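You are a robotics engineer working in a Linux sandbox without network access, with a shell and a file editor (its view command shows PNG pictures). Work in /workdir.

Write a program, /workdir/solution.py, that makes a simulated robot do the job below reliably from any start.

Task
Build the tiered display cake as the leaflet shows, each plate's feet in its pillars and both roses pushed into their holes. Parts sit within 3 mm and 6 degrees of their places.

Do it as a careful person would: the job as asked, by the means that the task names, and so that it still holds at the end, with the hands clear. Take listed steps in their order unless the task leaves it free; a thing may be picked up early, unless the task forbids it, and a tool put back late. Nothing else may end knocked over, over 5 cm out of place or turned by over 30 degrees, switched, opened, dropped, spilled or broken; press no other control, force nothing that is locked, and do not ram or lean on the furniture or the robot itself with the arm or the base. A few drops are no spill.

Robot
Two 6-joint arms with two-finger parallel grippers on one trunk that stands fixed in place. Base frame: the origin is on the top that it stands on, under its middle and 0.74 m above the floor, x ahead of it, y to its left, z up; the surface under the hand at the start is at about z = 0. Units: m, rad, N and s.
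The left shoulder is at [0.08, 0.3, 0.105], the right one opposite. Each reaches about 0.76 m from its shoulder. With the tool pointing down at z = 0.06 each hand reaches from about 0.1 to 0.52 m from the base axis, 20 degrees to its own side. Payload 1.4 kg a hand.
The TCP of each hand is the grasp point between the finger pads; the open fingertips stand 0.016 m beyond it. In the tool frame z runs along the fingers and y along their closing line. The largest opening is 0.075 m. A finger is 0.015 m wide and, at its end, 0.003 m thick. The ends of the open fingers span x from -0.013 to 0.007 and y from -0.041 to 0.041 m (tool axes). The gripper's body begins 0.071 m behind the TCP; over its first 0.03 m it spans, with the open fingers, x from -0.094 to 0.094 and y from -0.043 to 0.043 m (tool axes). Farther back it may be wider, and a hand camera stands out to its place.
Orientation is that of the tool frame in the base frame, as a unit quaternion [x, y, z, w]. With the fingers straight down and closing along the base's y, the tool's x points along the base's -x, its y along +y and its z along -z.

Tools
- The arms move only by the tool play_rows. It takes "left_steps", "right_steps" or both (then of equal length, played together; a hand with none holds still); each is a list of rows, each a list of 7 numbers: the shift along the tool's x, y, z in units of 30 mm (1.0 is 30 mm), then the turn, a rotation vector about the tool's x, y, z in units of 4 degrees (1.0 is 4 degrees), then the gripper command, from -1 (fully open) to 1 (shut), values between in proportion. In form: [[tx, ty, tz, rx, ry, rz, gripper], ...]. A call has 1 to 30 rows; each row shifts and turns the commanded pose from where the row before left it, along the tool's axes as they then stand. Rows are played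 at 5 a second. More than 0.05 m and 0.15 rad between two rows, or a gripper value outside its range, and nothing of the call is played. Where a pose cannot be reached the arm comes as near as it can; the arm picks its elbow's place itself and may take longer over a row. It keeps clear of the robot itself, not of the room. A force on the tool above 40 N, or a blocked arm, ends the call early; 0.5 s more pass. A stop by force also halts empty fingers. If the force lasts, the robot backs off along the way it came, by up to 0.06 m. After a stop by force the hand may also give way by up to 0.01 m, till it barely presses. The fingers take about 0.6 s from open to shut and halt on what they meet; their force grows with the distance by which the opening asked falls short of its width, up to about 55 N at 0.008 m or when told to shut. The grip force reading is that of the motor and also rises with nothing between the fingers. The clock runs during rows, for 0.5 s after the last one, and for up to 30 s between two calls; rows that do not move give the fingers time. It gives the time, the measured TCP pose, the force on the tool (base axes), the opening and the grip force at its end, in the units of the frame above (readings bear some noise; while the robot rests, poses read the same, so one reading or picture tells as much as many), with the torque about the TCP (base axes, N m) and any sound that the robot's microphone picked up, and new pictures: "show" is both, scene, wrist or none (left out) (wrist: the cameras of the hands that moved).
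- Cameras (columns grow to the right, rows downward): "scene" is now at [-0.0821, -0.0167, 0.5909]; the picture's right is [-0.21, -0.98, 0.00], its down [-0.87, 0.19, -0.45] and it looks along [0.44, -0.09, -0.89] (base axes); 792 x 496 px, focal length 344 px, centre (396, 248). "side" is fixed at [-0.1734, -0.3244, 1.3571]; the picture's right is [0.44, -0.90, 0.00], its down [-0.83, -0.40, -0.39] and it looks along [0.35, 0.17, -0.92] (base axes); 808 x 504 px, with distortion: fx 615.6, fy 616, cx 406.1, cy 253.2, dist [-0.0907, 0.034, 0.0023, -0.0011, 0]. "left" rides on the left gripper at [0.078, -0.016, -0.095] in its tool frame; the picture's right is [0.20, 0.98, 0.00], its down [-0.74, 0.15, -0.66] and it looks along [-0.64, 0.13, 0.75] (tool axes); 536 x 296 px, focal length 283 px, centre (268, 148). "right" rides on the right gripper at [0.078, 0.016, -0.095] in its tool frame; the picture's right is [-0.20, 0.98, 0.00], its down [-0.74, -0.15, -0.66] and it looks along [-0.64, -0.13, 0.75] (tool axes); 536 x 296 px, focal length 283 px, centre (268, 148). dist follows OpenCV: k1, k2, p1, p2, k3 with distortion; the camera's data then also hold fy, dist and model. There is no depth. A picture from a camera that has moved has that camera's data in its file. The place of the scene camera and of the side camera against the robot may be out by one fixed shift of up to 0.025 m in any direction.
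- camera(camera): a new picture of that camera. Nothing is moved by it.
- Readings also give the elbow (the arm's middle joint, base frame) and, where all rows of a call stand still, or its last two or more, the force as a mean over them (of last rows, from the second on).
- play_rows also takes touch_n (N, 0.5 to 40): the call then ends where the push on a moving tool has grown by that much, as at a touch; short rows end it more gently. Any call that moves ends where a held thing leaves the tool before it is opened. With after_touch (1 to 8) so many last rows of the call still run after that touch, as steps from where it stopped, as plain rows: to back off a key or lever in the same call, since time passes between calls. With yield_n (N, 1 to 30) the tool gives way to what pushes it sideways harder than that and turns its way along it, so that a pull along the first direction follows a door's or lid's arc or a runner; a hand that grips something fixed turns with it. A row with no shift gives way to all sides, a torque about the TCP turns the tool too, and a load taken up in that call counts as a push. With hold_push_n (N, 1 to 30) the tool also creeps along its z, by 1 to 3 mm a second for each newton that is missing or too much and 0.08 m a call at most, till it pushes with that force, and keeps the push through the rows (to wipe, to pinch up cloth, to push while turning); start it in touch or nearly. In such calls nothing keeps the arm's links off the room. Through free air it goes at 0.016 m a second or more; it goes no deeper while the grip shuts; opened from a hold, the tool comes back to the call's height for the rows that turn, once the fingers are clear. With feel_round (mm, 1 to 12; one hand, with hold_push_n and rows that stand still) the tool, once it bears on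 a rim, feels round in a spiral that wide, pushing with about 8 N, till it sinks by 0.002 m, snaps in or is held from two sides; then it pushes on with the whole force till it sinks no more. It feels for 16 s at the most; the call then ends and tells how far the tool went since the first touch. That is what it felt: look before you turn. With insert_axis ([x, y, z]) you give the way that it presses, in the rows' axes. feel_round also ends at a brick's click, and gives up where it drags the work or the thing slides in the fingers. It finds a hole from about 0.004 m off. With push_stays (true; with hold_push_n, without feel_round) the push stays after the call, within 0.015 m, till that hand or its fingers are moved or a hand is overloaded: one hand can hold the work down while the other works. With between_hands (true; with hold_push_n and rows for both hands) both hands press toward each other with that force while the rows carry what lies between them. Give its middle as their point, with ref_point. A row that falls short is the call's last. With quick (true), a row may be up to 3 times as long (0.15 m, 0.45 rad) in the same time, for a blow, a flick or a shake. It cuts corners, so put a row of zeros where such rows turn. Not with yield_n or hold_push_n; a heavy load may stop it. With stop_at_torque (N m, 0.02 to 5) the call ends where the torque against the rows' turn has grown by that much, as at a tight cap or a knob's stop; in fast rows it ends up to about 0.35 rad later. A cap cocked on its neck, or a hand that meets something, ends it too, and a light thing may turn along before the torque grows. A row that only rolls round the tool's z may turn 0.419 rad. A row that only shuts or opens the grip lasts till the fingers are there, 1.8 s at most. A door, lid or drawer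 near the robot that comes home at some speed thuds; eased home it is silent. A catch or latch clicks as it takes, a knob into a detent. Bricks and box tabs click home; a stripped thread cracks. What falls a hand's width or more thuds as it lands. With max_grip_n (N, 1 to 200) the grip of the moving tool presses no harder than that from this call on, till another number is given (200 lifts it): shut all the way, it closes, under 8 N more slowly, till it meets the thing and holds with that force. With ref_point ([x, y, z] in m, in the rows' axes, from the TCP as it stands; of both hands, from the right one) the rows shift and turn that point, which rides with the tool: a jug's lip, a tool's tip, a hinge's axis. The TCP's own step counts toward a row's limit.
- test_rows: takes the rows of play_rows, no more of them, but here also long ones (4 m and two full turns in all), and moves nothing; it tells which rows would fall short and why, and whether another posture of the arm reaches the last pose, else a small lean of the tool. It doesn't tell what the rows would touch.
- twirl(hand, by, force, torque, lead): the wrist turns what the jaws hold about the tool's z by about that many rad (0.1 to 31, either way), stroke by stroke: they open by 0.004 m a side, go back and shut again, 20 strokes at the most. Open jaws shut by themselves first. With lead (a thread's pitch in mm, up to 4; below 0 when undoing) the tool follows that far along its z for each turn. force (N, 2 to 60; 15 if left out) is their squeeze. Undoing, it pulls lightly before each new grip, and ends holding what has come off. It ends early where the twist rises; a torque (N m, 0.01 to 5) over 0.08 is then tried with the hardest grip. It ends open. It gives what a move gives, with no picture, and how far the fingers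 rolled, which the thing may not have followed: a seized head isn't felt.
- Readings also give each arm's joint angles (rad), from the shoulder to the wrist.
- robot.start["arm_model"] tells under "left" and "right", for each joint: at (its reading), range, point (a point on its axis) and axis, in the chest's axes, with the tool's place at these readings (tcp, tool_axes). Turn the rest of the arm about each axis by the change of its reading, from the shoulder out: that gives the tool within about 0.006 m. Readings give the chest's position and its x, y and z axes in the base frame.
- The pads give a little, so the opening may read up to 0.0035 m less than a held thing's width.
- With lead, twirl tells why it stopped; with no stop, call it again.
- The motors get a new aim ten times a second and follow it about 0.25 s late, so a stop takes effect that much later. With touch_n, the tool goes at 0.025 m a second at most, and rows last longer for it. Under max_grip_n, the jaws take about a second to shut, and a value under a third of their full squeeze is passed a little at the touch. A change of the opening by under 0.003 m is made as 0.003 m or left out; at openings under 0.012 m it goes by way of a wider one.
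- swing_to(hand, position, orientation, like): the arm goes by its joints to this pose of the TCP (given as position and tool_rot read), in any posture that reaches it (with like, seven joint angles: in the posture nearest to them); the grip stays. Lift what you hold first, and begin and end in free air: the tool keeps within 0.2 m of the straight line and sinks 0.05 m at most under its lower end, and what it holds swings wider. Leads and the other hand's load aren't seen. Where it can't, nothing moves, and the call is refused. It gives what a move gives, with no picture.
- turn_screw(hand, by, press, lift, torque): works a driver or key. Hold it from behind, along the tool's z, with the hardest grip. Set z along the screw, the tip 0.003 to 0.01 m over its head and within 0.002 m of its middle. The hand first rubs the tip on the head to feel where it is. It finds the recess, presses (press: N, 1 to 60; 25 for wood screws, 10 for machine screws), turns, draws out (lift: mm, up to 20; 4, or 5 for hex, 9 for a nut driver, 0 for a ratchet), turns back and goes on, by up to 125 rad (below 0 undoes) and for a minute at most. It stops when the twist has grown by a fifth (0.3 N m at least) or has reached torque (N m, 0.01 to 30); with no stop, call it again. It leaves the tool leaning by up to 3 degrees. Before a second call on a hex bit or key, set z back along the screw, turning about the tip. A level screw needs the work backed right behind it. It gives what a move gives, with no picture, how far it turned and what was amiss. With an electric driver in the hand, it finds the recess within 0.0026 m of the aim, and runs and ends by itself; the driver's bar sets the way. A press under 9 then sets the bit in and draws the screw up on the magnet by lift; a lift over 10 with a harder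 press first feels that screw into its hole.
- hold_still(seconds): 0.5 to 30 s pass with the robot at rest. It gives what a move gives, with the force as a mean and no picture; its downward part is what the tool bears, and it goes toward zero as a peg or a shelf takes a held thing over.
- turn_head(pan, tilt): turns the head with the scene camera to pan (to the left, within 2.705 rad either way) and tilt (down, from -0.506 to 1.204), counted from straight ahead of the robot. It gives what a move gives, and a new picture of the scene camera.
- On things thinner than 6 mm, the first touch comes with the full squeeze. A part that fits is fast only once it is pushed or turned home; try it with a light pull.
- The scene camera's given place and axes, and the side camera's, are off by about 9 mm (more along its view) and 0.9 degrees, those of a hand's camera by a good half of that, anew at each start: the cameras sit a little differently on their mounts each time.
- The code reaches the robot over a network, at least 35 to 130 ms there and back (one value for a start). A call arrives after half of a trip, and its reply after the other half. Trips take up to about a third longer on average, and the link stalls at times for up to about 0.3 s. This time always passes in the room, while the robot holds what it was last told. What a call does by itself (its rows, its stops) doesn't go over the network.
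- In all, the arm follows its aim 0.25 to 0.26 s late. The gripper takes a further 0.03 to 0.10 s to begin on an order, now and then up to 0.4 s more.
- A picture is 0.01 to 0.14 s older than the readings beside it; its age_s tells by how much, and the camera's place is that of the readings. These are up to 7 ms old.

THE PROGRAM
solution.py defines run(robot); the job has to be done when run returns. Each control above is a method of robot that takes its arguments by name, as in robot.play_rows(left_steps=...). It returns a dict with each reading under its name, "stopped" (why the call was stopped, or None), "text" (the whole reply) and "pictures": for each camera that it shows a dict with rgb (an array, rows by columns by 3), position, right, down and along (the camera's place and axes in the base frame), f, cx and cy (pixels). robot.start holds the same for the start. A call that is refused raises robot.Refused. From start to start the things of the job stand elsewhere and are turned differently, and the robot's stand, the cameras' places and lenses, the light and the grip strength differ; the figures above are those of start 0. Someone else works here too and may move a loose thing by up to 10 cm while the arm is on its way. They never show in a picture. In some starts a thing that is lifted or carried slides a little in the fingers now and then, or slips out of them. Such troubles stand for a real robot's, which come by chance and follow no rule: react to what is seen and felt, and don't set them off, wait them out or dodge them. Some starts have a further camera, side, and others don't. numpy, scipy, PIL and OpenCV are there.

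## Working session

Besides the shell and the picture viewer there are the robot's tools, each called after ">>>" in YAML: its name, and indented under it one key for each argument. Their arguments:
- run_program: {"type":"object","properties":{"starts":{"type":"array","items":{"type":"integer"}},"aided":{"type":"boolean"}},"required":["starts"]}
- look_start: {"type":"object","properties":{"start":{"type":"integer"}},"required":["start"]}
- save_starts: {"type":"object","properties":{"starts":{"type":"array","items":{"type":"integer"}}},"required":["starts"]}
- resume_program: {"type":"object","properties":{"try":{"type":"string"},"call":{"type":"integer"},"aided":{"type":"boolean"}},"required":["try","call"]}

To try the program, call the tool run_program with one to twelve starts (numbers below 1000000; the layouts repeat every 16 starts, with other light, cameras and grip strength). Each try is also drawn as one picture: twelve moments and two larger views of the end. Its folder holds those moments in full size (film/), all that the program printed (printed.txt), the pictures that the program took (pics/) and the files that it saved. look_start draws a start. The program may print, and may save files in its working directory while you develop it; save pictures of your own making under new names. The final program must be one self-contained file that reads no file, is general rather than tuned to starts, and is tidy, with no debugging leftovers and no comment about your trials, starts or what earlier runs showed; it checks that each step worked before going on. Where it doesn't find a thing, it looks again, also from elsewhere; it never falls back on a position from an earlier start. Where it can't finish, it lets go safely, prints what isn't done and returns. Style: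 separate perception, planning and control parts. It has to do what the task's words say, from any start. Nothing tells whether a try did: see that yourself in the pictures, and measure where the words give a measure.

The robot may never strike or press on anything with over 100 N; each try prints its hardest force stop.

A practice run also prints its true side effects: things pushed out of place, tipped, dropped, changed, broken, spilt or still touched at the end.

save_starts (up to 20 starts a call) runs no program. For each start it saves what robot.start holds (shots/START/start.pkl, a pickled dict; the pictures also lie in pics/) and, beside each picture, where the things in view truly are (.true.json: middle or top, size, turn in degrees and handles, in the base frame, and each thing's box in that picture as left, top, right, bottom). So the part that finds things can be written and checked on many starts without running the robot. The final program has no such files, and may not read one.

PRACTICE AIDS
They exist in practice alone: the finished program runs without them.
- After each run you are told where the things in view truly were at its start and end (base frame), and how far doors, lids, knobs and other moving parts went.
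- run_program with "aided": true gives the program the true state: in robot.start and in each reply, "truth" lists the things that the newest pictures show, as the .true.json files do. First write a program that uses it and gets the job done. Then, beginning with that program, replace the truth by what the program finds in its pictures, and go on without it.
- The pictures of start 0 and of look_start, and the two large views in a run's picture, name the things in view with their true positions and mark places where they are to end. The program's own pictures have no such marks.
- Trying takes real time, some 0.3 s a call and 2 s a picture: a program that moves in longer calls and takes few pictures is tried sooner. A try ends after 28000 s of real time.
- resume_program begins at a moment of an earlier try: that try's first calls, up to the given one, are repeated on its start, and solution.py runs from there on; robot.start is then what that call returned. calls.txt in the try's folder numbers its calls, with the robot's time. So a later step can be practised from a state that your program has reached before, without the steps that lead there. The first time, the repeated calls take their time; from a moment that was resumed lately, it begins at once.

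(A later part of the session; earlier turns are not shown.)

>>> run_program:
  starts: [89,101,92,102,103,104,106,94]
  aided: true

```text
start 89: the program ran to its end; ended at 646 s after 209 calls; force stops 0; side effects: cake top is still touched; picture: runs/055_start89/film.png
truly, at the start (base frame, m): middle cake tier middle [0.29, -0.4, 0.063], turned -90.0 degrees; top cake tier middle [0.455, -0.405, 0.06], turned -90.0 degrees; tall pillar middle [0.175, 0.045, 0.032], turned 180.0 degrees; short pillar middle [0.146, 0.144, 0.009], turned -144.0 degrees; tall pillar middle [0.142, 0.318, 0.032], turned -71.0 degrees; short pillar middle [0.423, 0.197, 0.009], turned 47.0 degrees; tall pillar middle [0.13, 0.214, 0.032], turned -20.0 degrees; short pillar middle [0.415, 0.023, 0.009], turned -79.0 degrees; tall pillar middle [0.501, -0.098, 0.032], turned -47.0 degrees; short pillar middle [0.297, 0.312, 0.009], turned 115.0 degrees; pink sugar rose middle [0.41, 0.119, 0.019], turned -94.0 degrees; red sugar rose middle [0.518, -0.304, 0.019], turned 54.0 degrees; bottom cake tier middle [0.31, -0.15, 0.032], turned -90.0 degrees; leaflet middle [0.587, 0.151, 0.133], turned -96.0 degrees
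truly, at the end (base frame, m): middle cake tier middle [0.29, -0.4, 0.063], turned -90.0 degrees; top cake tier middle [0.31, -0.152, 0.231], turned -91.0 degrees; tall pillar middle [0.175, 0.045, 0.032], turned 180.0 degrees; short pillar middle [0.146, 0.144, 0.009], turned -144.0 degrees; tall pillar middle [0.142, 0.318, 0.032], turned -71.0 degrees; short pillar middle [0.423, 0.197, 0.009], turned 47.0 degrees; tall pillar middle [0.13, 0.214, 0.032], turned -20.0 degrees; short pillar middle [0.415, 0.023, 0.009], turned -79.0 degrees; tall pillar middle [0.501, -0.098, 0.032], turned -47.0 degrees; short pillar middle [0.297, 0.312, 0.009], turned 115.0 degrees; pink sugar rose middle [0.41, 0.119, 0.019], turned -94.0 degrees; red sugar rose middle [0.51, -0.309, 0.013], turned 0.0 degrees; bottom cake tier middle [0.31, -0.15, 0.032], turned -90.0 degrees; leaflet middle [0.592, 0.152, 0.133], turned -95.0 degrees
top tier: the held thing left the tool
[([0.441, -0.229, 0.03], 171)]
top tier: it is not where it was
top tier: the left hand cannot get to it
top tier: it is not where it was
top tier: it is not where it was
top tier: the bottom tier is not seen where it was
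end the top tier could not be put in place

start 101: the program ran to its end; ended at 303 s after 106 calls; force stops 0; side effects: cake middle is still touched; picture: runs/055_start101/film.png
truly, at the start (base frame, m): middle cake tier middle [0.29, -0.5, 0.063], turned -90.0 degrees; top cake tier middle [0.455, -0.505, 0.06], turned -90.0 degrees; tall pillar middle [0.197, 0.114, 0.032], turned -85.0 degrees; short pillar middle [0.139, -0.032, 0.009], turned -143.0 degrees; tall pillar middle [0.127, 0.128, 0.032], turned -76.0 degrees; short pillar middle [0.422, -0.072, 0.009], turned 96.0 degrees; tall pillar middle [0.194, -0.085, 0.032], turned 91.0 degrees; short pillar middle [0.413, 0.014, 0.009], turned -5.0 degrees; tall pillar middle [0.451, 0.115, 0.032], turned 84.0 degrees; short pillar middle [0.244, -0.021, 0.009], turned 9.0 degrees; pink sugar rose middle [0.203, 0.239, 0.019], turned -154.0 degrees; red sugar rose middle [0.472, -0.411, 0.019], turned 115.0 degrees; bottom cake tier middle [0.31, -0.25, 0.032], turned -90.0 degrees; leaflet middle [0.589, 0.042, 0.133], turned -92.0 degrees
truly, at the end (base frame, m): middle cake tier middle [0.369, -0.435, 0.068], turned -113.0 degrees; top cake tier middle [0.529, -0.515, 0.037], turned -96.0 degrees; tall pillar middle [0.197, 0.114, 0.032], turned -85.0 degrees; short pillar middle [0.139, -0.032, 0.009], turned -143.0 degrees; tall pillar middle [0.127, 0.128, 0.032], turned -76.0 degrees; short pillar middle [0.422, -0.072, 0.009], turned 96.0 degrees; tall pillar middle [0.194, -0.085, 0.032], turned 91.0 degrees; short pillar middle [0.413, 0.014, 0.009], turned -5.0 degrees; tall pillar middle [0.451, 0.115, 0.032], turned 84.0 degrees; short pillar middle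 [0.244, -0.021, 0.009], turned 9.0 degrees; pink sugar rose middle [0.203, 0.239, 0.019], turned -154.0 degrees; red sugar rose middle [0.472, -0.411, 0.019], turned 115.0 degrees; bottom cake tier middle [0.31, -0.25, 0.032], turned -90.0 degrees
middle tier: the held thing left the tool
[([0.369, -0.435, 0.045], 19)]
middle tier: the right arm has no clear way
middle tier: the right arm has no clear way
middle tier: the right arm has no clear way
middle tier: the right arm has no clear way
middle tier: the right arm has no clear way
end the middle tier could not be put in place

start 92: the program ran to its end; ended at 415 s after 117 calls; force stops 0; side effects: none; picture: runs/055_start92/film.png
truly, at the start (base frame, m): middle cake tier middle [0.29, -0.4, 0.063], turned -90.0 degrees; top cake tier middle [0.455, -0.405, 0.06], turned -90.0 degrees; tall pillar middle [0.177, 0.099, 0.032], turned 41.0 degrees; short pillar middle [0.413, 0.035, 0.009], turned 2.0 degrees; tall pillar middle [0.433, 0.097, 0.032], turned 116.0 degrees; short pillar middle [0.399, 0.332, 0.009], turned 68.0 degrees; tall pillar middle [0.108, 0.193, 0.032], turned 130.0 degrees; short pillar middle [0.177, 0.289, 0.009], turned -144.0 degrees; tall pillar middle [0.425, 0.224, 0.032], turned -166.0 degrees; short pillar middle [0.248, 0.34, 0.009], turned -46.0 degrees; pink sugar rose middle [0.207, 0.074, 0.019], turned -172.0 degrees; red sugar rose middle [0.412, 0.169, 0.019], turned -172.0 degrees; bottom cake tier middle [0.31, -0.15, 0.032], turned -90.0 degrees; leaflet middle [0.594, 0.126, 0.133], turned -90.0 degrees
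truly, at the end (base frame, m): middle cake tier middle [0.332, -0.329, 0.049], turned -71.0 degrees; top cake tier middle [0.455, -0.405, 0.06], turned -90.0 degrees; tall pillar middle [0.177, 0.099, 0.032], turned 41.0 degrees; short pillar middle [0.413, 0.035, 0.009], turned 2.0 degrees; tall pillar middle [0.433, 0.097, 0.032], turned 116.0 degrees; short pillar middle [0.399, 0.332, 0.009], turned 68.0 degrees; tall pillar middle [0.108, 0.193, 0.032], turned 130.0 degrees; short pillar middle [0.177, 0.289, 0.009], turned -144.0 degrees; tall pillar middle [0.425, 0.224, 0.032], turned -166.0 degrees; short pillar middle [0.248, 0.34, 0.009], turned -46.0 degrees; pink sugar rose middle [0.207, 0.074, 0.019], turned -172.0 degrees; red sugar rose middle [0.412, 0.169, 0.019], turned -172.0 degrees; leaflet middle [0.594, 0.126, 0.133], turned -90.0 degrees; bottom cake tier middle [0.31, -0.15, 0.032], turned -90.0 degrees
middle tier: the held thing left the tool
[([0.332, -0.329, 0.049], 16)]
middle tier: two pictures of it do not agree
middle tier: two pictures of it do not agree
middle tier: the left arm has no clear way
middle tier: the left arm has no clear way
middle tier: the left arm has no clear way
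end the middle tier could not be put in place

start 102: the program ran to its end; ended at 335 s after 120 calls; force stops 0; side effects: none; picture: runs/055_start102/film.png
truly, at the start (base frame, m): middle cake tier middle [0.29, -0.45, 0.063], turned -90.0 degrees; top cake tier middle [0.455, -0.455, 0.06], turned -90.0 degrees; tall pillar middle [0.134, 0.028, 0.032], turned 113.0 degrees; short pillar middle [0.333, 0.308, 0.009], turned -151.0 degrees; tall pillar middle [0.413, 0.137, 0.032], turned -141.0 degrees; short pillar middle [0.195, -0.033, 0.009], turned 25.0 degrees; tall pillar middle [0.296, 0.268, 0.011], turned 175.0 degrees; short pillar middle [0.197, 0.098, 0.009], turned 174.0 degrees; tall pillar middle [0.118, 0.205, 0.032], turned -74.0 degrees; short pillar middle [0.407, -0.017, 0.009], turned -52.0 degrees; pink sugar rose middle [0.202, 0.17, 0.019], turned -132.0 degrees; red sugar rose middle [0.397, 0.065, 0.019], turned -177.0 degrees; bottom cake tier middle [0.31, -0.2, 0.032], turned -90.0 degrees; leaflet middle [0.566, 0.125, 0.133], turned -94.0 degrees
truly, at the end (base frame, m): middle cake tier middle [0.287, -0.452, 0.063], turned -91.0 degrees; top cake tier middle [0.366, -0.362, 0.028], turned -124.0 degrees; tall pillar middle [0.134, 0.028, 0.032], turned 113.0 degrees; short pillar middle [0.333, 0.308, 0.009], turned -151.0 degrees; tall pillar middle [0.413, 0.137, 0.032], turned -141.0 degrees; short pillar middle [0.195, -0.033, 0.009], turned 25.0 degrees; tall pillar middle [0.296, 0.268, 0.011], turned 175.0 degrees; short pillar middle [0.197, 0.098, 0.009], turned 174.0 degrees; tall pillar middle [0.118, 0.205, 0.032], turned -74.0 degrees; short pillar middle [0.407, -0.017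, 0.009], turned -52.0 degrees; pink sugar rose middle [0.202, 0.17, 0.019], turned -132.0 degrees; red sugar rose middle [0.397, 0.065, 0.019], turned -177.0 degrees; bottom cake tier middle [0.31, -0.2, 0.032], turned -90.0 degrees; leaflet middle [0.566, 0.125, 0.133], turned -94.0 degrees
top tier: the held thing left the tool
[([0.366, -0.362, 0.028], 174)]
top tier: no hand can take it where it lies
top tier: no hand can take it where it lies
top tier: no hand can take it where it lies
top tier: no hand can take it where it lies
top tier: it is not where it was
end the top tier could not be put in place

start 103: the program ran to its end; ended at 500 s after 204 calls; force stops 0; side effects: cake top is still touched; picture: runs/055_start103/film.png
truly, at the start (base frame, m): middle cake tier middle [0.29, -0.3, 0.063], turned -90.0 degrees; top cake tier middle [0.455, -0.305, 0.06], turned -90.0 degrees; tall pillar middle [0.421, 0.132, 0.032], turned 97.0 degrees; short pillar middle [0.201, 0.188, 0.009], turned 178.0 degrees; tall pillar middle [0.156, 0.184, 0.032], turned -37.0 degrees; short pillar middle [0.148, 0.28, 0.009], turned -130.0 degrees; tall pillar middle [0.421, 0.295, 0.011], turned -104.0 degrees; short pillar middle [0.438, 0.342, 0.009], turned 163.0 degrees; tall pillar middle [0.425, 0.201, 0.032], turned 160.0 degrees; short pillar middle [0.168, 0.109, 0.009], turned -86.0 degrees; red sugar rose middle [0.406, 0.269, 0.013], turned -156.0 degrees; leaflet middle [0.59, 0.172, 0.133], turned -84.0 degrees; bottom cake tier middle [0.31, -0.05, 0.032], turned -90.0 degrees
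truly, at the end (base frame, m): middle cake tier middle [0.29, -0.3, 0.063], turned -90.0 degrees; top cake tier middle [0.31, -0.051, 0.23], turned -1.0 degrees; tall pillar middle [0.421, 0.132, 0.032], turned 97.0 degrees; short pillar middle [0.201, 0.188, 0.009], turned 178.0 degrees; tall pillar middle [0.156, 0.184, 0.032], turned -37.0 degrees; short pillar middle [0.148, 0.28, 0.009], turned -130.0 degrees; tall pillar middle [0.421, 0.295, 0.011], turned -104.0 degrees; short pillar middle [0.438, 0.342, 0.009], turned 163.0 degrees; tall pillar middle [0.425, 0.201, 0.032], turned 160.0 degrees; short pillar middle [0.168, 0.109, 0.009], turned -86.0 degrees; pink sugar rose middle [0.249, 0.461, 0.019], turned -154.0 degrees; red sugar rose middle [0.406, 0.269, 0.013], turned -156.0 degrees; bottom cake tier middle [0.31, -0.05, 0.032], turned -90.0 degrees; leaflet middle [0.59, 0.172, 0.133], turned -84.0 degrees
top tier: the held thing left the tool
[([0.407, -0.166, 0.03], 171)]
top tier: the bottom tier is not seen where it was
top tier: the bottom tier is not seen where it was
top tier: the bottom tier is not seen where it was
top tier: the bottom tier is not seen where it was
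top tier: the bottom tier is not seen where it was
end the top tier could not be put in place

start 104: the program ran to its end; ended at 506 s after 203 calls; force stops 0; side effects: cake top is still touched; picture: runs/055_start104/film.png
truly, at the start (base frame, m): middle cake tier middle [0.29, -0.4, 0.063], turned -90.0 degrees; top cake tier middle [0.455, -0.405, 0.06], turned -90.0 degrees; tall pillar middle [0.192, 0.196, 0.032], turned -58.0 degrees; short pillar middle [0.254, 0.291, 0.009], turned -20.0 degrees; tall pillar middle [0.144, 0.233, 0.011], turned 94.0 degrees; short pillar middle [0.158, 0.122, 0.009], turned -30.0 degrees; tall pillar middle [0.346, 0.377, 0.032], turned -79.0 degrees; short pillar middle [0.33, -0.007, 0.009], turned -95.0 degrees; tall pillar middle [0.457, -0.194, 0.032], turned 80.0 degrees; short pillar middle [0.417, 0.017, 0.009], turned 30.0 degrees; pink sugar rose middle [0.402, 0.314, 0.019], turned -77.0 degrees; red sugar rose middle [0.424, 0.242, 0.019], turned -108.0 degrees; bottom cake tier middle [0.31, -0.15, 0.032], turned -90.0 degrees; leaflet middle [0.578, 0.122, 0.133], turned -93.0 degrees
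truly, at the end (base frame, m): middle cake tier middle [0.287, -0.402, 0.063], turned -89.0 degrees; top cake tier middle [0.31, -0.151, 0.233], turned 180.0 degrees; tall pillar middle [0.192, 0.196, 0.032], turned -58.0 degrees; short pillar middle [0.254, 0.291, 0.009], turned -20.0 degrees; tall pillar middle [0.144, 0.233, 0.011], turned 94.0 degrees; short pillar middle [0.158, 0.122, 0.009], turned -30.0 degrees; tall pillar middle [0.346, 0.377, 0.032], turned -79.0 degrees; short pillar middle [0.33, -0.007, 0.009], turned -95.0 degrees; tall pillar middle [0.457, -0.194, 0.032], turned 80.0 degrees; short pillar middle [0.417, 0.017, 0.009], turned 30.0 degrees; pink sugar rose middle [0.402, 0.314, 0.019], turned -77.0 degrees; red sugar rose middle [0.424, 0.242, 0.019], turned -108.0 degrees; bottom cake tier middle [0.31, -0.15, 0.032], turned -90.0 degrees; leaflet middle [0.578, 0.122, 0.133], turned -93.0 degrees
top tier: the held thing left the tool
[([0.349, -0.31, 0.046], 129)]
top tier: the bottom tier is not seen where it was
top tier: the bottom tier is not seen where it was
top tier: the bottom tier is not seen where it was
top tier: the bottom tier is not seen where it was
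over seat TRUE top cake tier [0.31, -0.151, 0.233] tilt 0 yaw 180.0
end

start 106: the program ran to its end; ended at 459 s after 141 calls; force stops 0; side effects: none; picture: runs/055_start106/film.png
truly, at the start (base frame, m): middle cake tier middle [0.29, -0.3, 0.063], turned -90.0 degrees; top cake tier middle [0.455, -0.305, 0.06], turned -90.0 degrees; tall pillar middle [0.103, 0.061, 0.032], turned -42.0 degrees; short pillar middle [0.154, 0.433, 0.009], turned 15.0 degrees; tall pillar middle [0.408, 0.108, 0.011], turned -92.0 degrees; short pillar middle [0.203, 0.266, 0.009], turned 4.0 degrees; tall pillar middle [0.247, 0.08, 0.011], turned 126.0 degrees; short pillar middle [0.231, 0.144, 0.009], turned -39.0 degrees; tall pillar middle [0.398, 0.38, 0.032], turned -130.0 degrees; short pillar middle [0.316, 0.41, 0.009], turned -170.0 degrees; pink sugar rose middle [0.42, 0.166, 0.019], turned 85.0 degrees; red sugar rose middle [0.175, 0.161, 0.019], turned 126.0 degrees; leaflet middle [0.561, 0.204, 0.133], turned -89.0 degrees; bottom cake tier middle [0.31, -0.05, 0.032], turned -90.0 degrees
truly, at the end (base frame, m): middle cake tier middle [0.211, 0.041, 0.068], turned -162.0 degrees; top cake tier middle [0.455, -0.305, 0.06], turned -90.0 degrees; tall pillar middle [0.103, 0.061, 0.032], turned -42.0 degrees; short pillar middle [0.154, 0.433, 0.009], turned 15.0 degrees; tall pillar middle [0.408, 0.108, 0.011], turned -92.0 degrees; short pillar middle [0.203, 0.266, 0.009], turned 4.0 degrees; tall pillar middle [0.26, 0.088, 0.011], turned 106.0 degrees; short pillar middle [0.231, 0.144, 0.009], turned -39.0 degrees; tall pillar middle [0.398, 0.38, 0.032], turned -130.0 degrees; short pillar middle [0.316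, 0.41, 0.009], turned -170.0 degrees; pink sugar rose middle [0.42, 0.166, 0.019], turned 85.0 degrees; red sugar rose middle [0.175, 0.161, 0.019], turned 126.0 degrees; bottom cake tier middle [0.31, -0.05, 0.032], turned -90.0 degrees; leaflet middle [0.561, 0.204, 0.133], turned -89.0 degrees
middle tier: the held thing left the tool
[([0.194, -0.11, 0.067], 110)]
middle tier: it is not where it was
middle tier: the right arm's move ended early: stopped in row 14 (right hand): the held thing left the tool; the commanded pose is now the measured one
[([0.211, 0.041, 0.068], 111)]
middle tier: it is not where it was
middle tier: no camera can get a sight of the place
middle tier: no camera can get a sight of the place
end the middle tier could not be put in place

start 94: the program ran to its end; ended at 347 s after 119 calls; force stops 0; side effects: cake middle is still touched; picture: runs/055_start94/film.png
truly, at the start (base frame, m): middle cake tier middle [0.29, -0.45, 0.063], turned -90.0 degrees; top cake tier middle [0.455, -0.455, 0.06], turned -90.0 degrees; tall pillar middle [0.406, 0.132, 0.032], turned 111.0 degrees; short pillar middle [0.392, 0.0, 0.009], turned 6.0 degrees; tall pillar middle [0.358, 0.305, 0.032], turned -71.0 degrees; short pillar middle [0.214, 0.304, 0.009], turned -42.0 degrees; tall pillar middle [0.422, 0.212, 0.032], turned 127.0 degrees; short pillar middle [0.084, -0.061, 0.009], turned -113.0 degrees; tall pillar middle [0.44, 0.05, 0.032], turned -46.0 degrees; short pillar middle [0.486, -0.156, 0.009], turned -104.0 degrees; pink sugar rose middle [0.197, 0.212, 0.019], turned -26.0 degrees; red sugar rose middle [0.482, -0.23, 0.019], turned 84.0 degrees; bottom cake tier middle [0.31, -0.2, 0.032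], turned -90.0 degrees; leaflet middle [0.581, 0.108, 0.133], turned -86.0 degrees
truly, at the end (base frame, m): middle cake tier middle [0.362, -0.392, 0.067], turned -111.0 degrees; top cake tier middle [0.513, -0.461, 0.042], turned -107.0 degrees; tall pillar middle [0.406, 0.132, 0.032], turned 111.0 degrees; short pillar middle [0.392, 0.0, 0.009], turned 6.0 degrees; tall pillar middle [0.358, 0.305, 0.032], turned -71.0 degrees; short pillar middle [0.214, 0.304, 0.009], turned -42.0 degrees; tall pillar middle [0.422, 0.212, 0.032], turned 127.0 degrees; short pillar middle [0.084, -0.061, 0.009], turned -113.0 degrees; tall pillar middle [0.44, 0.05, 0.032], turned -46.0 degrees; short pillar middle [0.486, -0.156, 0.009], turned -104.0 degrees; pink sugar rose middle [0.197, 0.212, 0.019], turned -26.0 degrees; red sugar rose middle [0.482, -0.23, 0.019], turned 84.0 degrees; bottom cake tier middle [0.31, -0.2, 0.032], turned -90.0 degrees
middle tier: the held thing left the tool
[([0.363, -0.393, 0.045], 19)]
middle tier: the right arm has no clear way
middle tier: the right arm has no clear way
middle tier: the right arm has no clear way
middle tier: the right arm has no clear way
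middle tier: the right arm has no clear way
end the middle tier could not be put in place
```

```bash
cd /workdir; ls; ls src dev; wc -l src/*; ls /tmp/e1*.py; ls runs | tail -20
```

```text
dev
pics
runs
shots
solution.py
src
start0
dev:
base.py
build.py
cal1.py
cal2.py
cal3.py
cal4.py
cal5.py
cal6.py
dbg.py
dry.py
ed.py
final_A.py
final_B.py
final_C.py
hack_askew.py
hack_drop.py
hack_ghost.py
hack_nopitch.py
hack_only.py
hack_oracle.py
hack_pitch.py
hack_tumble.py
heldset.py
kin.py
l.sh
lib.py
mont.py
names.py
p1.py
p2.py
p3.py
p4.py
plantest.py
rigat.py
s.sh
show.py
src_036
src_A
src_B
src_C
src_D
src_prewrap
stack.py
wrap.py
x1.py
x2.py
x3.py
x4.py
x5.py
x6.py
x7.py
x8.py

src:
a_geometry.py
b_shapes.py
c_view.py
d_find.py
e_calibrate.py
f_space.py
g_plan.py
h_control.py
i_scene.py
j_job.py
   244 src/a_geometry.py
   217 src/b_shapes.py
   243 src/c_view.py
   163 src/d_find.py
   127 src/e_calibrate.py
   170 src/f_space.py
   315 src/g_plan.py
   230 src/h_control.py
   340 src/i_scene.py
   417 src/j_job.py
  2466 total
/tmp/e1.py
/tmp/e10.py
/tmp/e11.py
/tmp/e12.py
/tmp/e13.py
/tmp/e14.py
/tmp/e15.py
/tmp/e16.py
052_start97
052_start98
052_start99
053_start101
053_start102
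053_start103
053_start104
053_start105
053_start106
053_start89
053_start92
054_start89
055_start101
055_start102
055_start103
055_start104
055_start106
055_start89
055_start92
055_start94
```

```bash
cd /workdir; cp dev/final_C.py solution.py; cp -r src dev/src_E; mkdir -p dev/patches; cp /tmp/e13.py /tmp/e14.py /tmp/e15.py /tmp/e16.py dev/patches/; cat src/j_job.py
```

```text
@dataclass(eq=False)
class Step:
    """One part, the tier that carries it, and its place on that tier."""
    name: str
    shape: Turned
    base: Turned
    place: np.ndarray


TOLERANCE = np.array([3 * MM, 3 * MM, 6 * DEG])
FAR_FIRST = [3, 0, 2, 1]
LEAFLET_STEPS = [
    Step("pink rose", ROSE, BOTTOM, BOTTOM.holes[4]),
    *(Step("tall pillar", TALL, BOTTOM, hole) for hole in BOTTOM.holes[FAR_FIRST]),
    Step("middle tier", MIDDLE, BOTTOM, UP * (BOTTOM.top + TALL.top)),
    *(Step("short pillar", SHORT, MIDDLE, hole) for hole in MIDDLE.holes[FAR_FIRST]),
    Step("top tier", TOP, MIDDLE, UP * (MIDDLE.top + SHORT.top)),
    Step("red rose", ROSE, TOP, TOP.holes[0])]


class Fitting:
    """Carries out one step: takes the part, brings it over its seat, sets it in and checks it."""

    ATTEMPTS = 16

    def __init__(self, bench, number):
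        self.bench, self.rig, self.step = bench, bench.rig, LEAFLET_STEPS[number]
        self.name, self.shape, self.is_tier = self.step.name, self.step.shape, self.step.shape in STANDS
        self.wanted = [step.name for step in LEAFLET_STEPS[number:] if step.name == self.name]
        self.first_on_base = LEAFLET_STEPS[number - 1].shape is self.step.base
        self.last_known, self.attempts = bench.tiers.get(self.shape), iter(range(self.ATTEMPTS))
        self.released = self.fallen = self.seat_in_doubt = False
        self.passed_over, self.base_missed, self.pushes, self.cameras = 0, 0, 0, []

    @property
    def base(self):
        return self.bench.tiers[self.step.base]

    @property
    def seat(self):
        return self.base.frame @ shift(self.step.place)

    def miss(self, part):
        """How a part is off its seat: the distance across, the height and the angle."""
        way = gap(seated_pose(part, self.seat), part.frame)
        return np.array([norm(way[:2]), way[2], norm(way[3:])])

    @property
    def limits(self):
        """The miss that is let pass: less than the tolerance, as long as another try may do better."""
        if self.shape is ROSE:
            return TOLERANCE * np.minimum(np.array([0.8, 0.4, 0.75]) + 0.2 * max(self.pushes - 1, 0), 1.0)
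        return TOLERANCE * [0.8, 0.8, 0.35 if self.is_tier else 0.75]

    def is_stuck_in(self, part):
        """Whether a rose's stem may be in its tight hole, so that lifting the rose would lift the tier."""
        tip = part.at(UP * self.shape.bottom) - self.seat[:3, 3]
        return self.shape is ROSE and norm(tip[:2]) < 3.5 * MM and tip[2] < 2.5 * MM and self.miss(part)[2] < 20 * DEG

    @property
    def stuck(self):
        """Whether the pictures plainly showed a rose part of the way in its hole."""
        return bool(self.last_known) and self.last_known.score > 0.4 and self.is_stuck_in(self.last_known)

    def space_for(self, hand, width, load=None):
        model, other = self.rig.arm(hand).model, self.rig.arm(other_hand(hand)).model
        return Space(model, self.bench.besides(self.last_known), bulk_of(other, parked(other)), width, load)

    def delivery(self):
        seat = nearest_turn(self.seat, self.last_known.frame) if self.is_tier else self.seat
        return Delivery(self.shape, seat, self.space_for)

    def carry_out(self):
        """True once the part sits in its place; False if the tier of the step before has to be checked again."""
        for arm in self.rig.arms:
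            arm.model.shunned.clear()
        self.bench.futile = []
        for attempt in self.attempts:
            self.bench.unrest = min(0.7 * attempt, 2.0)
            step_back = self.first_on_base and self.base_missed > 1
            try:
                self.recover(afresh=step_back or attempt % 4 == 3)
                if step_back:
                    self.base_missed = 0
                    return False
                if not self.released:
                    self.deliver()
                self.check()
                return True
            except self.rig.mishaps as setback:
                print(f"{self.name}: {setback}")
                note("SETBACK", setback, '' if isinstance(setback, Setback) else traceback.format_exc())  #D
        raise Setback(f"the {self.name} could not be put in place")

    def deliver(self):
        arm = next((arm for arm in self.rig.arms if arm.load), None) or self.pick()
        if not self.is_stuck_in(arm.held):
            arm = self.bring(arm)
            self.line_up(arm)
        self.push_home(arm)

    # ---- After a setback ----

    def recover(self, afresh=False):
        """Opens the hands that hold nothing, draws the hands back, and notes where a part was lost."""
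        for arm in self.rig.arms:
            other = self.rig.other(arm)
            if arm.load and not arm.holds and not other.holds:
                self.last_known, self.fallen, self.cameras = arm.held, True, []
                self.released = (self.miss(arm.held)[:2] < [0.01, 0.06]).all()
            if arm.load and (other.holds or not arm.holds or self.is_stuck_in(arm.held)):
                if self.is_stuck_in(arm.held):
                    self.last_known, self.released = arm.held, True
                arm.open(released_width(arm.load))
            with suppress(Blocked):
                arm.withdraw()
            if arm.load and afresh and not self.is_tier:
                self.set_down(arm)
        if self.seat_in_doubt:
            self.seat_in_doubt, self.cameras = False, []
            self.bench.follow_cake()
        if afresh:
            self.cameras = []
            self.bench.weed_out(self.last_known)

    def set_down(self, arm):
        """Lays a small part on the table; rests a tier on its stand or else on its pillars."""
        if self.is_tier:
            rests = self.bench.furniture[STANDS[self.shape]].frame @ pose(turn(2, np.arange(0, 90, 10) * DEG))
            moves = (Delivery(self.shape, rest, self.space_for).seating(arm.hand, arm.load)
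                     for rest in [*rests, self.seat])
            move = next(filter(None, moves), None)
        else:
            move = setting_down(self.space_for(arm.hand, arm.width, arm.load), arm.hand)
        if not move:
            raise Setback("there is no way to put it down")
        self.approach(move).glide(move.tool, 0.004)
        self.last_known = self.bench.remember(arm.held)
        self.let_go(arm, arm.tool[:3, :3] @ leaving(arm.load) if self.is_tier else move.away)

    # ---- Taking the part ----

    def find(self):
        bench = self.bench
        if self.shape in bench.tiers:
            return bench.locate_tier(bench.tiers[self.shape])
        if self.stuck:
            return self.last_known, []
        if self.fallen:
            spot = self.last_known.centre - UP * backdrop(self.last_known.centre, DOWN, bench.fixtures)[0]
            view = bench.look_down(spot, (0.24, 0.28))
            bench.take_stock(view, 0.45, self.shape if bench.on_a_tier(self.last_known) else None)
        known = sum(part.name == self.name for part in bench.loose)
        if known < (len(self.wanted) if self.fallen or self.passed_over else 1):
            bench.search(self.wanted, self.shape)
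        self.fallen = False
        return bench.locate(self.name, self.passed_over)

    def approach(self, move, share=1.0):
        arm = self.rig.arm(move.hand)
        if not arm.load:
            arm.open(move.opening)
        self.bench.go(arm, arm.model.solve(move.before(share)))
        arm.settle(move.before(share), 1.5 * MM)
        arm.way_out = move.before(share)
        return arm

    def close_on(self, arm, move, part):
        with suppress(Blocked):
            arm.reach(move.before(0.5), tolerance=1.2 * MM)
            arm.reach(move.tool, tolerance=1 * MM)
        if norm(gap(arm.tool, move.tool)[:3]) > 5 * MM:
            raise Blocked(f"the {arm.hand} hand cannot get to it")
        note("closing", gap(arm.tool, move.tool) * ([1e3] * 3 + [57.3] * 3))  #D
        arm.grip(200 if self.is_tier or self.pushes else 30)
        load = part.moved(inverse(arm.tool))
        arm.load = between_pads(load)
        note("gripped", arm.width)  #D
        if not 0.35 * held_width(load) < arm.width < held_width(load) + 6 * MM:
            arm.model.shunned.append(arm.q)
            arm.open(move.opening)
            raise Setback(f"the {arm.hand} hand did not get hold of it")

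    def pick(self):
        bench = self.bench
        part, views = self.find()
        self.last_known = part
        move = self.delivery().picking(part)
        if not move:
            self.passed_over += 1
            raise Setback("no hand can take it where it lies")
        note("pick", move.hand, move.cost, move.opening, move.tool[:3, 2], (inverse(move.tool) @ part.frame)[:3, 2:].T.ravel())  #D
        arm = self.approach(move)
        view, others = bench.look(None if self.is_tier else arm), bench.besides(part)
        seen = fit(part, [view.doubted(3 * MM) if self.is_tier else view] + views, resting_belief(part), others)
        score = fit(seen, [view], near(seen.frame, (2 if self.is_tier else 0.5) * MM, 1 * DEG), others, (3, 2)).score
        note("hover", seen, score, true_near(seen.centre), view=view, things=[seen], others=others)  #D
        if Outline(seen, view, others).share > 0.2 and (score < 0.3 or norm(seen.centre - part.centre) > 7 * MM):
            part.score = 0.0
            raise Setback("it is no longer where it was")
        if not self.is_tier and not self.stuck:
            move.tool = seen.frame @ inverse(part.frame) @ move.tool
            part = bench.remember(seen, part)
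        self.close_on(arm, move, part)
        bench.forget(part)
        if self.is_tier:
            bench.loose = [other for other in bench.loose if self.shape.distance(part.local(other.centre)) > 0.01]
            arm.bear(WEIGHTS[self.shape])
            arm.way_out = shift(0.025 * UP) @ move.tool
            arm.reach(arm.way_out, 0.004, tolerance=2 * MM)
        elif not self.is_stuck_in(part):
            arm.withdraw()
        return arm

    # ---- Bringing it to its seat ----

    def study_load(self, arm, views):
        """Finds how the part lies in the hand, and tells whether the views show it."""
        if not arm.holds:
            raise Setback(f"it slipped out of the {arm.hand} hand")
        seen = find_held(arm.held, arm.tool, views, self.bench.things)
        note("held", seen, gap(arm.held.frame, seen.frame) * ([1e3] * 3 + [57.3] * 3), true_near(seen.centre), seen.scores.round(2), view=views, things=[seen], others=self.bench.things)  #D
        from_outside = [norm(view.eye - (arm.tool @ arm.model.mount)[:3, 3]) > 0.02 for view in views]
        shown = seen.score > 0.25 and not (seen.scores[from_outside] < 0.25).all()
        if shown:
            arm.load = seen.moved(inverse(arm.tool))
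        return shown

    def study_over_seat(self, arm, views):
        anchored = [self.bench.anchored(view, self.base) for view in views]
        if not any(anchored):
            self.seat_in_doubt, self.base_missed = True, self.base_missed + 1
            raise Setback(f"the {TIER_NAMES[self.step.base]} is not seen where it was")
        if not self.study_load(arm, [exact or view.doubted() for exact, view in zip(anchored, views)]):
            raise Setback("the pictures do not show how it lies in the hand")

    def bring(self, arm):
        """Gets the part over its seat, in the sight of the other hand; gives the arm that then holds it."""
        delivery = self.delivery()
        for _ in range(8):
            move, planned = delivery.onward(arm.hand, arm.load), arm.load
            if not move:
                break
            note("onward", move.hand, move.cost, move.offer is not None, move.tool[:3, 2], move.tool[:3, 3])  #D
            if move.offer is not None:
                arm = self.hand_over(arm, move)
                continue
            self.approach(move)
            self.study_over_seat(arm, self.views_of_load(arm))
            if as_planned(planned, arm.load):
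                return arm
        raise Setback("there is no way to its seat")

    def views_of_load(self, arm):
        """Pictures of the held part from different sides. The cameras that took the last ones stay there."""
        held, observer = arm.held, self.rig.other(arm)
        views = [] if self.is_tier else [self.bench.look(arm)]
        self.cameras, wanted = [None] + [arm] * len(views), inspections(held)
        telling = [view for view in views
                   if self.shape is not ROSE and view.frame[2, 2] < -0.3 and seen_from_aside(held, view)]
        for target, ranges, elevations, sights, keep_low in wanted[len(telling):]:
            with suppress(Blocked):
                views.append(self.bench.watch(target, ranges, elevations, sights,
                                              view_dislike(held, keep_low, telling, self.bench.tiers)))
                telling.append(views[-1])
                self.cameras[0] = observer
        return views if self.cameras[0] else views + [self.bench.look()]

    def hand_over(self, giver, move):
        self.bench.go(giver, giver.model.solve(move.offer))
        giver.settle(move.offer, 1.5 * MM)
        planned = giver.load.moved(move.offer)
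        views = [view.doubted() for view in self.views_of_load(giver)]
        if not self.study_load(giver, views):
            giver.model.shunned.append(giver.q)
            raise Setback("the pictures do not show how it lies in the hand")
        if not as_planned(planned, giver.held):
            return giver
        grasp = inverse(planned.frame) @ move.tool
        move.tool = giver.held.frame @ grasp
        taker, offered = self.approach(move, 1.3), giver.held
        self.study_load(giver, [self.bench.look(taker), self.bench.look(giver).doubted()])
        if not as_planned(offered, giver.held):
            return giver
        move.tool = giver.held.frame @ grasp
        self.close_on(taker, move, giver.held)
        if self.is_tier:
            taker.bear(giver.weight)
        taker.way_out = None
        self.let_go(giver, giver.tool[:3, :3] @ leaving(giver.load) * 1.3)
        return taker

    @staticmethod
    def let_go(arm, away):
        was_loaded, spot = arm.weight, arm.tool
        if was_loaded:
            arm.bear(0.0)
        arm.way_out = shift(away) @ spot
        arm.open(released_width(arm.load))
        if was_loaded:
            arm.settle(spot, 3 * MM)
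        arm.withdraw()

    # ---- Setting it in ----

    def tool_over_seat(self, arm, height=0.0):
        return shift(height * UP) @ seated_pose(arm.held, self.seat) @ inverse(arm.load.frame)

    def hover(self, arm, clear, tolerance=0.7 * MM):
        """Brings the tip of the peg, or the feet, to some height over the seat."""
        def entered():
            return self.is_stuck_in(arm.held)

        if not entered():
            arm.reach(self.tool_over_seat(arm, clear - self.shape.bottom), 0.004, until=entered,
                      point=arm.load.at(UP * self.shape.bottom), tolerance=tolerance * np.array([1, 1, 3]))

    def line_up(self, arm):
        """Aims the part at its seat until the pictures show it right over it."""
        clear, tip = (8 if self.shape is ROSE else 4) * MM, UP * self.shape.bottom
        self.hover(arm, clear + 6 * MM, 1.4 * MM)
        for _ in range(3):
            self.hover(arm, clear)
            if self.is_stuck_in(arm.held):
                return
            expected = arm.held.at(tip)
            self.study_over_seat(arm, [self.bench.look(camera) for camera in self.cameras])
            if norm(arm.held.at(tip) - expected) > (1.5 if self.shape in PILLARS else 2.5) * MM:
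                self.study_over_seat(arm, self.views_of_load(arm))
            aside, askew = norm((arm.held.at(tip) - self.seat[:3, 3])[:2]), self.miss(arm.held)[2]
            note("aimed", aside * 1e3, askew * 57.3)  #D
            if aside < 1.3 * MM and askew < (1.2 if self.is_tier else 2.5) * DEG:
                break
        if self.shape is ROSE:
            self.hover(arm, 4 * MM)

    def push_home(self, arm):
        """Lowers the part into its seat, pushes until it sinks no further, and lets go."""
        home, depth = self.tool_over_seat(arm), -self.shape.bottom
        arm.way_out = self.tool_over_seat(arm, 0.035)
        arm.glide(home, 0.003)
        heights = [np.inf, self.miss(arm.held)[1]]
        note("lowered", heights[-1], gap(arm.tool, home) * ([1e3] * 3 + [57.3] * 3))  #D
        for force in (4, 8, 12, 16, 20, 24, 28, 32) if self.shape is ROSE else (2, 4, 6):
            at_rest = self.shape is not ROSE or force > 16 + 8 * self.pushes and heights[-2] - heights[-1] < 1 * MM
            missed_hole = force > 8 and heights[-1] > depth - 2 * MM
            if missed_hole or at_rest and heights[-1] < 1 * MM or heights[-1] < -(3 + 5 * self.pushes) * MM:
                break
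            arm.press(home, force)
            heights.append(self.miss(arm.held)[1])
            note("pressed", force, heights[-1], gap(arm.tool, home) * ([1e3] * 3 + [57.3] * 3))  #D
        if heights[-1] > (0.27 if self.shape in PILLARS else 0.55) * depth:
            self.seat_in_doubt = True
            raise Setback("it does not go into its seat")
        arm.press(arm.tool, arm.weight)
        self.last_known, self.released = arm.held, True
        self.pushes += self.shape is ROSE
        if self.step.base is TOP:
            self.straighten_cake(arm)
        self.let_go(arm, arm.tool[:3, :3] @ leaving(arm.load) if self.is_tier else 0.035 * UP)

    def straighten_cake(self, arm):
        """The pillars have some play, so a push may leave the cake leaning. Sets it upright by the held part."""
        tier, others = self.base, self.bench.besides(self.base) + [arm.held]
        for _ in range(3):
            views = [self.bench.look(camera) for camera in self.cameras] or self.views_of_load(arm)
            seen = fit(tier, [view.doubted() for view in views],
                       near(tier.frame, [3 * MM, 3 * MM, 0.5 * MM], 0.3 * DEG), others)
            lean = (seen.centre - tier.centre) * [1, 1, 0]
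            note("lean", lean * 1e3, seen.score, true_near(seen.centre), view=views, things=[seen], others=others)  #D
            if seen.score < 0.4 or not 1.2 * MM < norm(lean) < 5 * MM:
                break
            arm.reach(shift(-lean) @ arm.tool, tolerance=0.5 * MM)

    def check(self):
        """Makes sure that the part sits in its seat; in doubt, by pictures from further sides."""
        bench = self.bench
        placed = replace(self.last_known, frame=seated_pose(self.last_known, self.seat))
        self.last_known = bench.remember(placed, self.last_known)
        views, self.cameras = [bench.look(camera) for camera in self.cameras], []
        for further in range(3):
            if further or not views:
                target, ranges, elevations, sights, keep_low = inspections(placed)[0]
                views.append(bench.watch(target, ranges, elevations, sights[sights[:, 2] >= self.seat[2, 3] - 1 * MM],
                                         view_dislike(placed, keep_low, views, bench.tiers), [placed]))
            seen = fit(placed, [bench.anchored(view, self.base) or view.doubted() for view in views],
                       near(placed.frame, 2 * MM, 3 * DEG), bench.besides(placed), (8, 5, 3, 2))
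            note("check", seen, self.miss(seen) * [1e3, 1e3, 57.3], true_near(seen.centre), seen.scores.round(2), view=views, things=[seen], others=bench.besides(placed))  #D
            if seen.score > 0.33 and (np.abs(self.miss(seen)) < self.limits).all():
                return bench.build_in(placed)
        self.last_known, self.released, self.fallen = bench.remember(seen, placed), False, True
        raise Setback("it does not sit in its place")


def run(robot):
    bench, fittings, done = Bench(Rig(robot)), [], 0
    bench, done = restore(bench, done)  #D
    try:
        if bench.head is None:  #D
         bench.explore()
         bench.search([step.name for step in LEAFLET_STEPS if step.shape not in STANDS])
        fittings = [Fitting(bench, number) for number in range(len(LEAFLET_STEPS))]
        for earlier in fittings[:done]: earlier.released = True  #D
        while done < len(fittings):
            checkpoint(bench, done, LEAFLET_STEPS[done].name)  #D
            done += 1 if fittings[done].carry_out() else -1
    except bench.rig.mishaps as failure:
        print(f"Giving up: {failure}. Not in place: {', '.join(step.name for step in LEAFLET_STEPS[done:])}.")
    for arm in sorted(bench.rig.arms, key=lambda arm: not arm.holds):
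        with suppress(*bench.rig.mishaps):
            if arm.load:
                fittings[done].recover()
            if arm.holds:
                fittings[done].set_down(arm)
            bench.park(arm)
```

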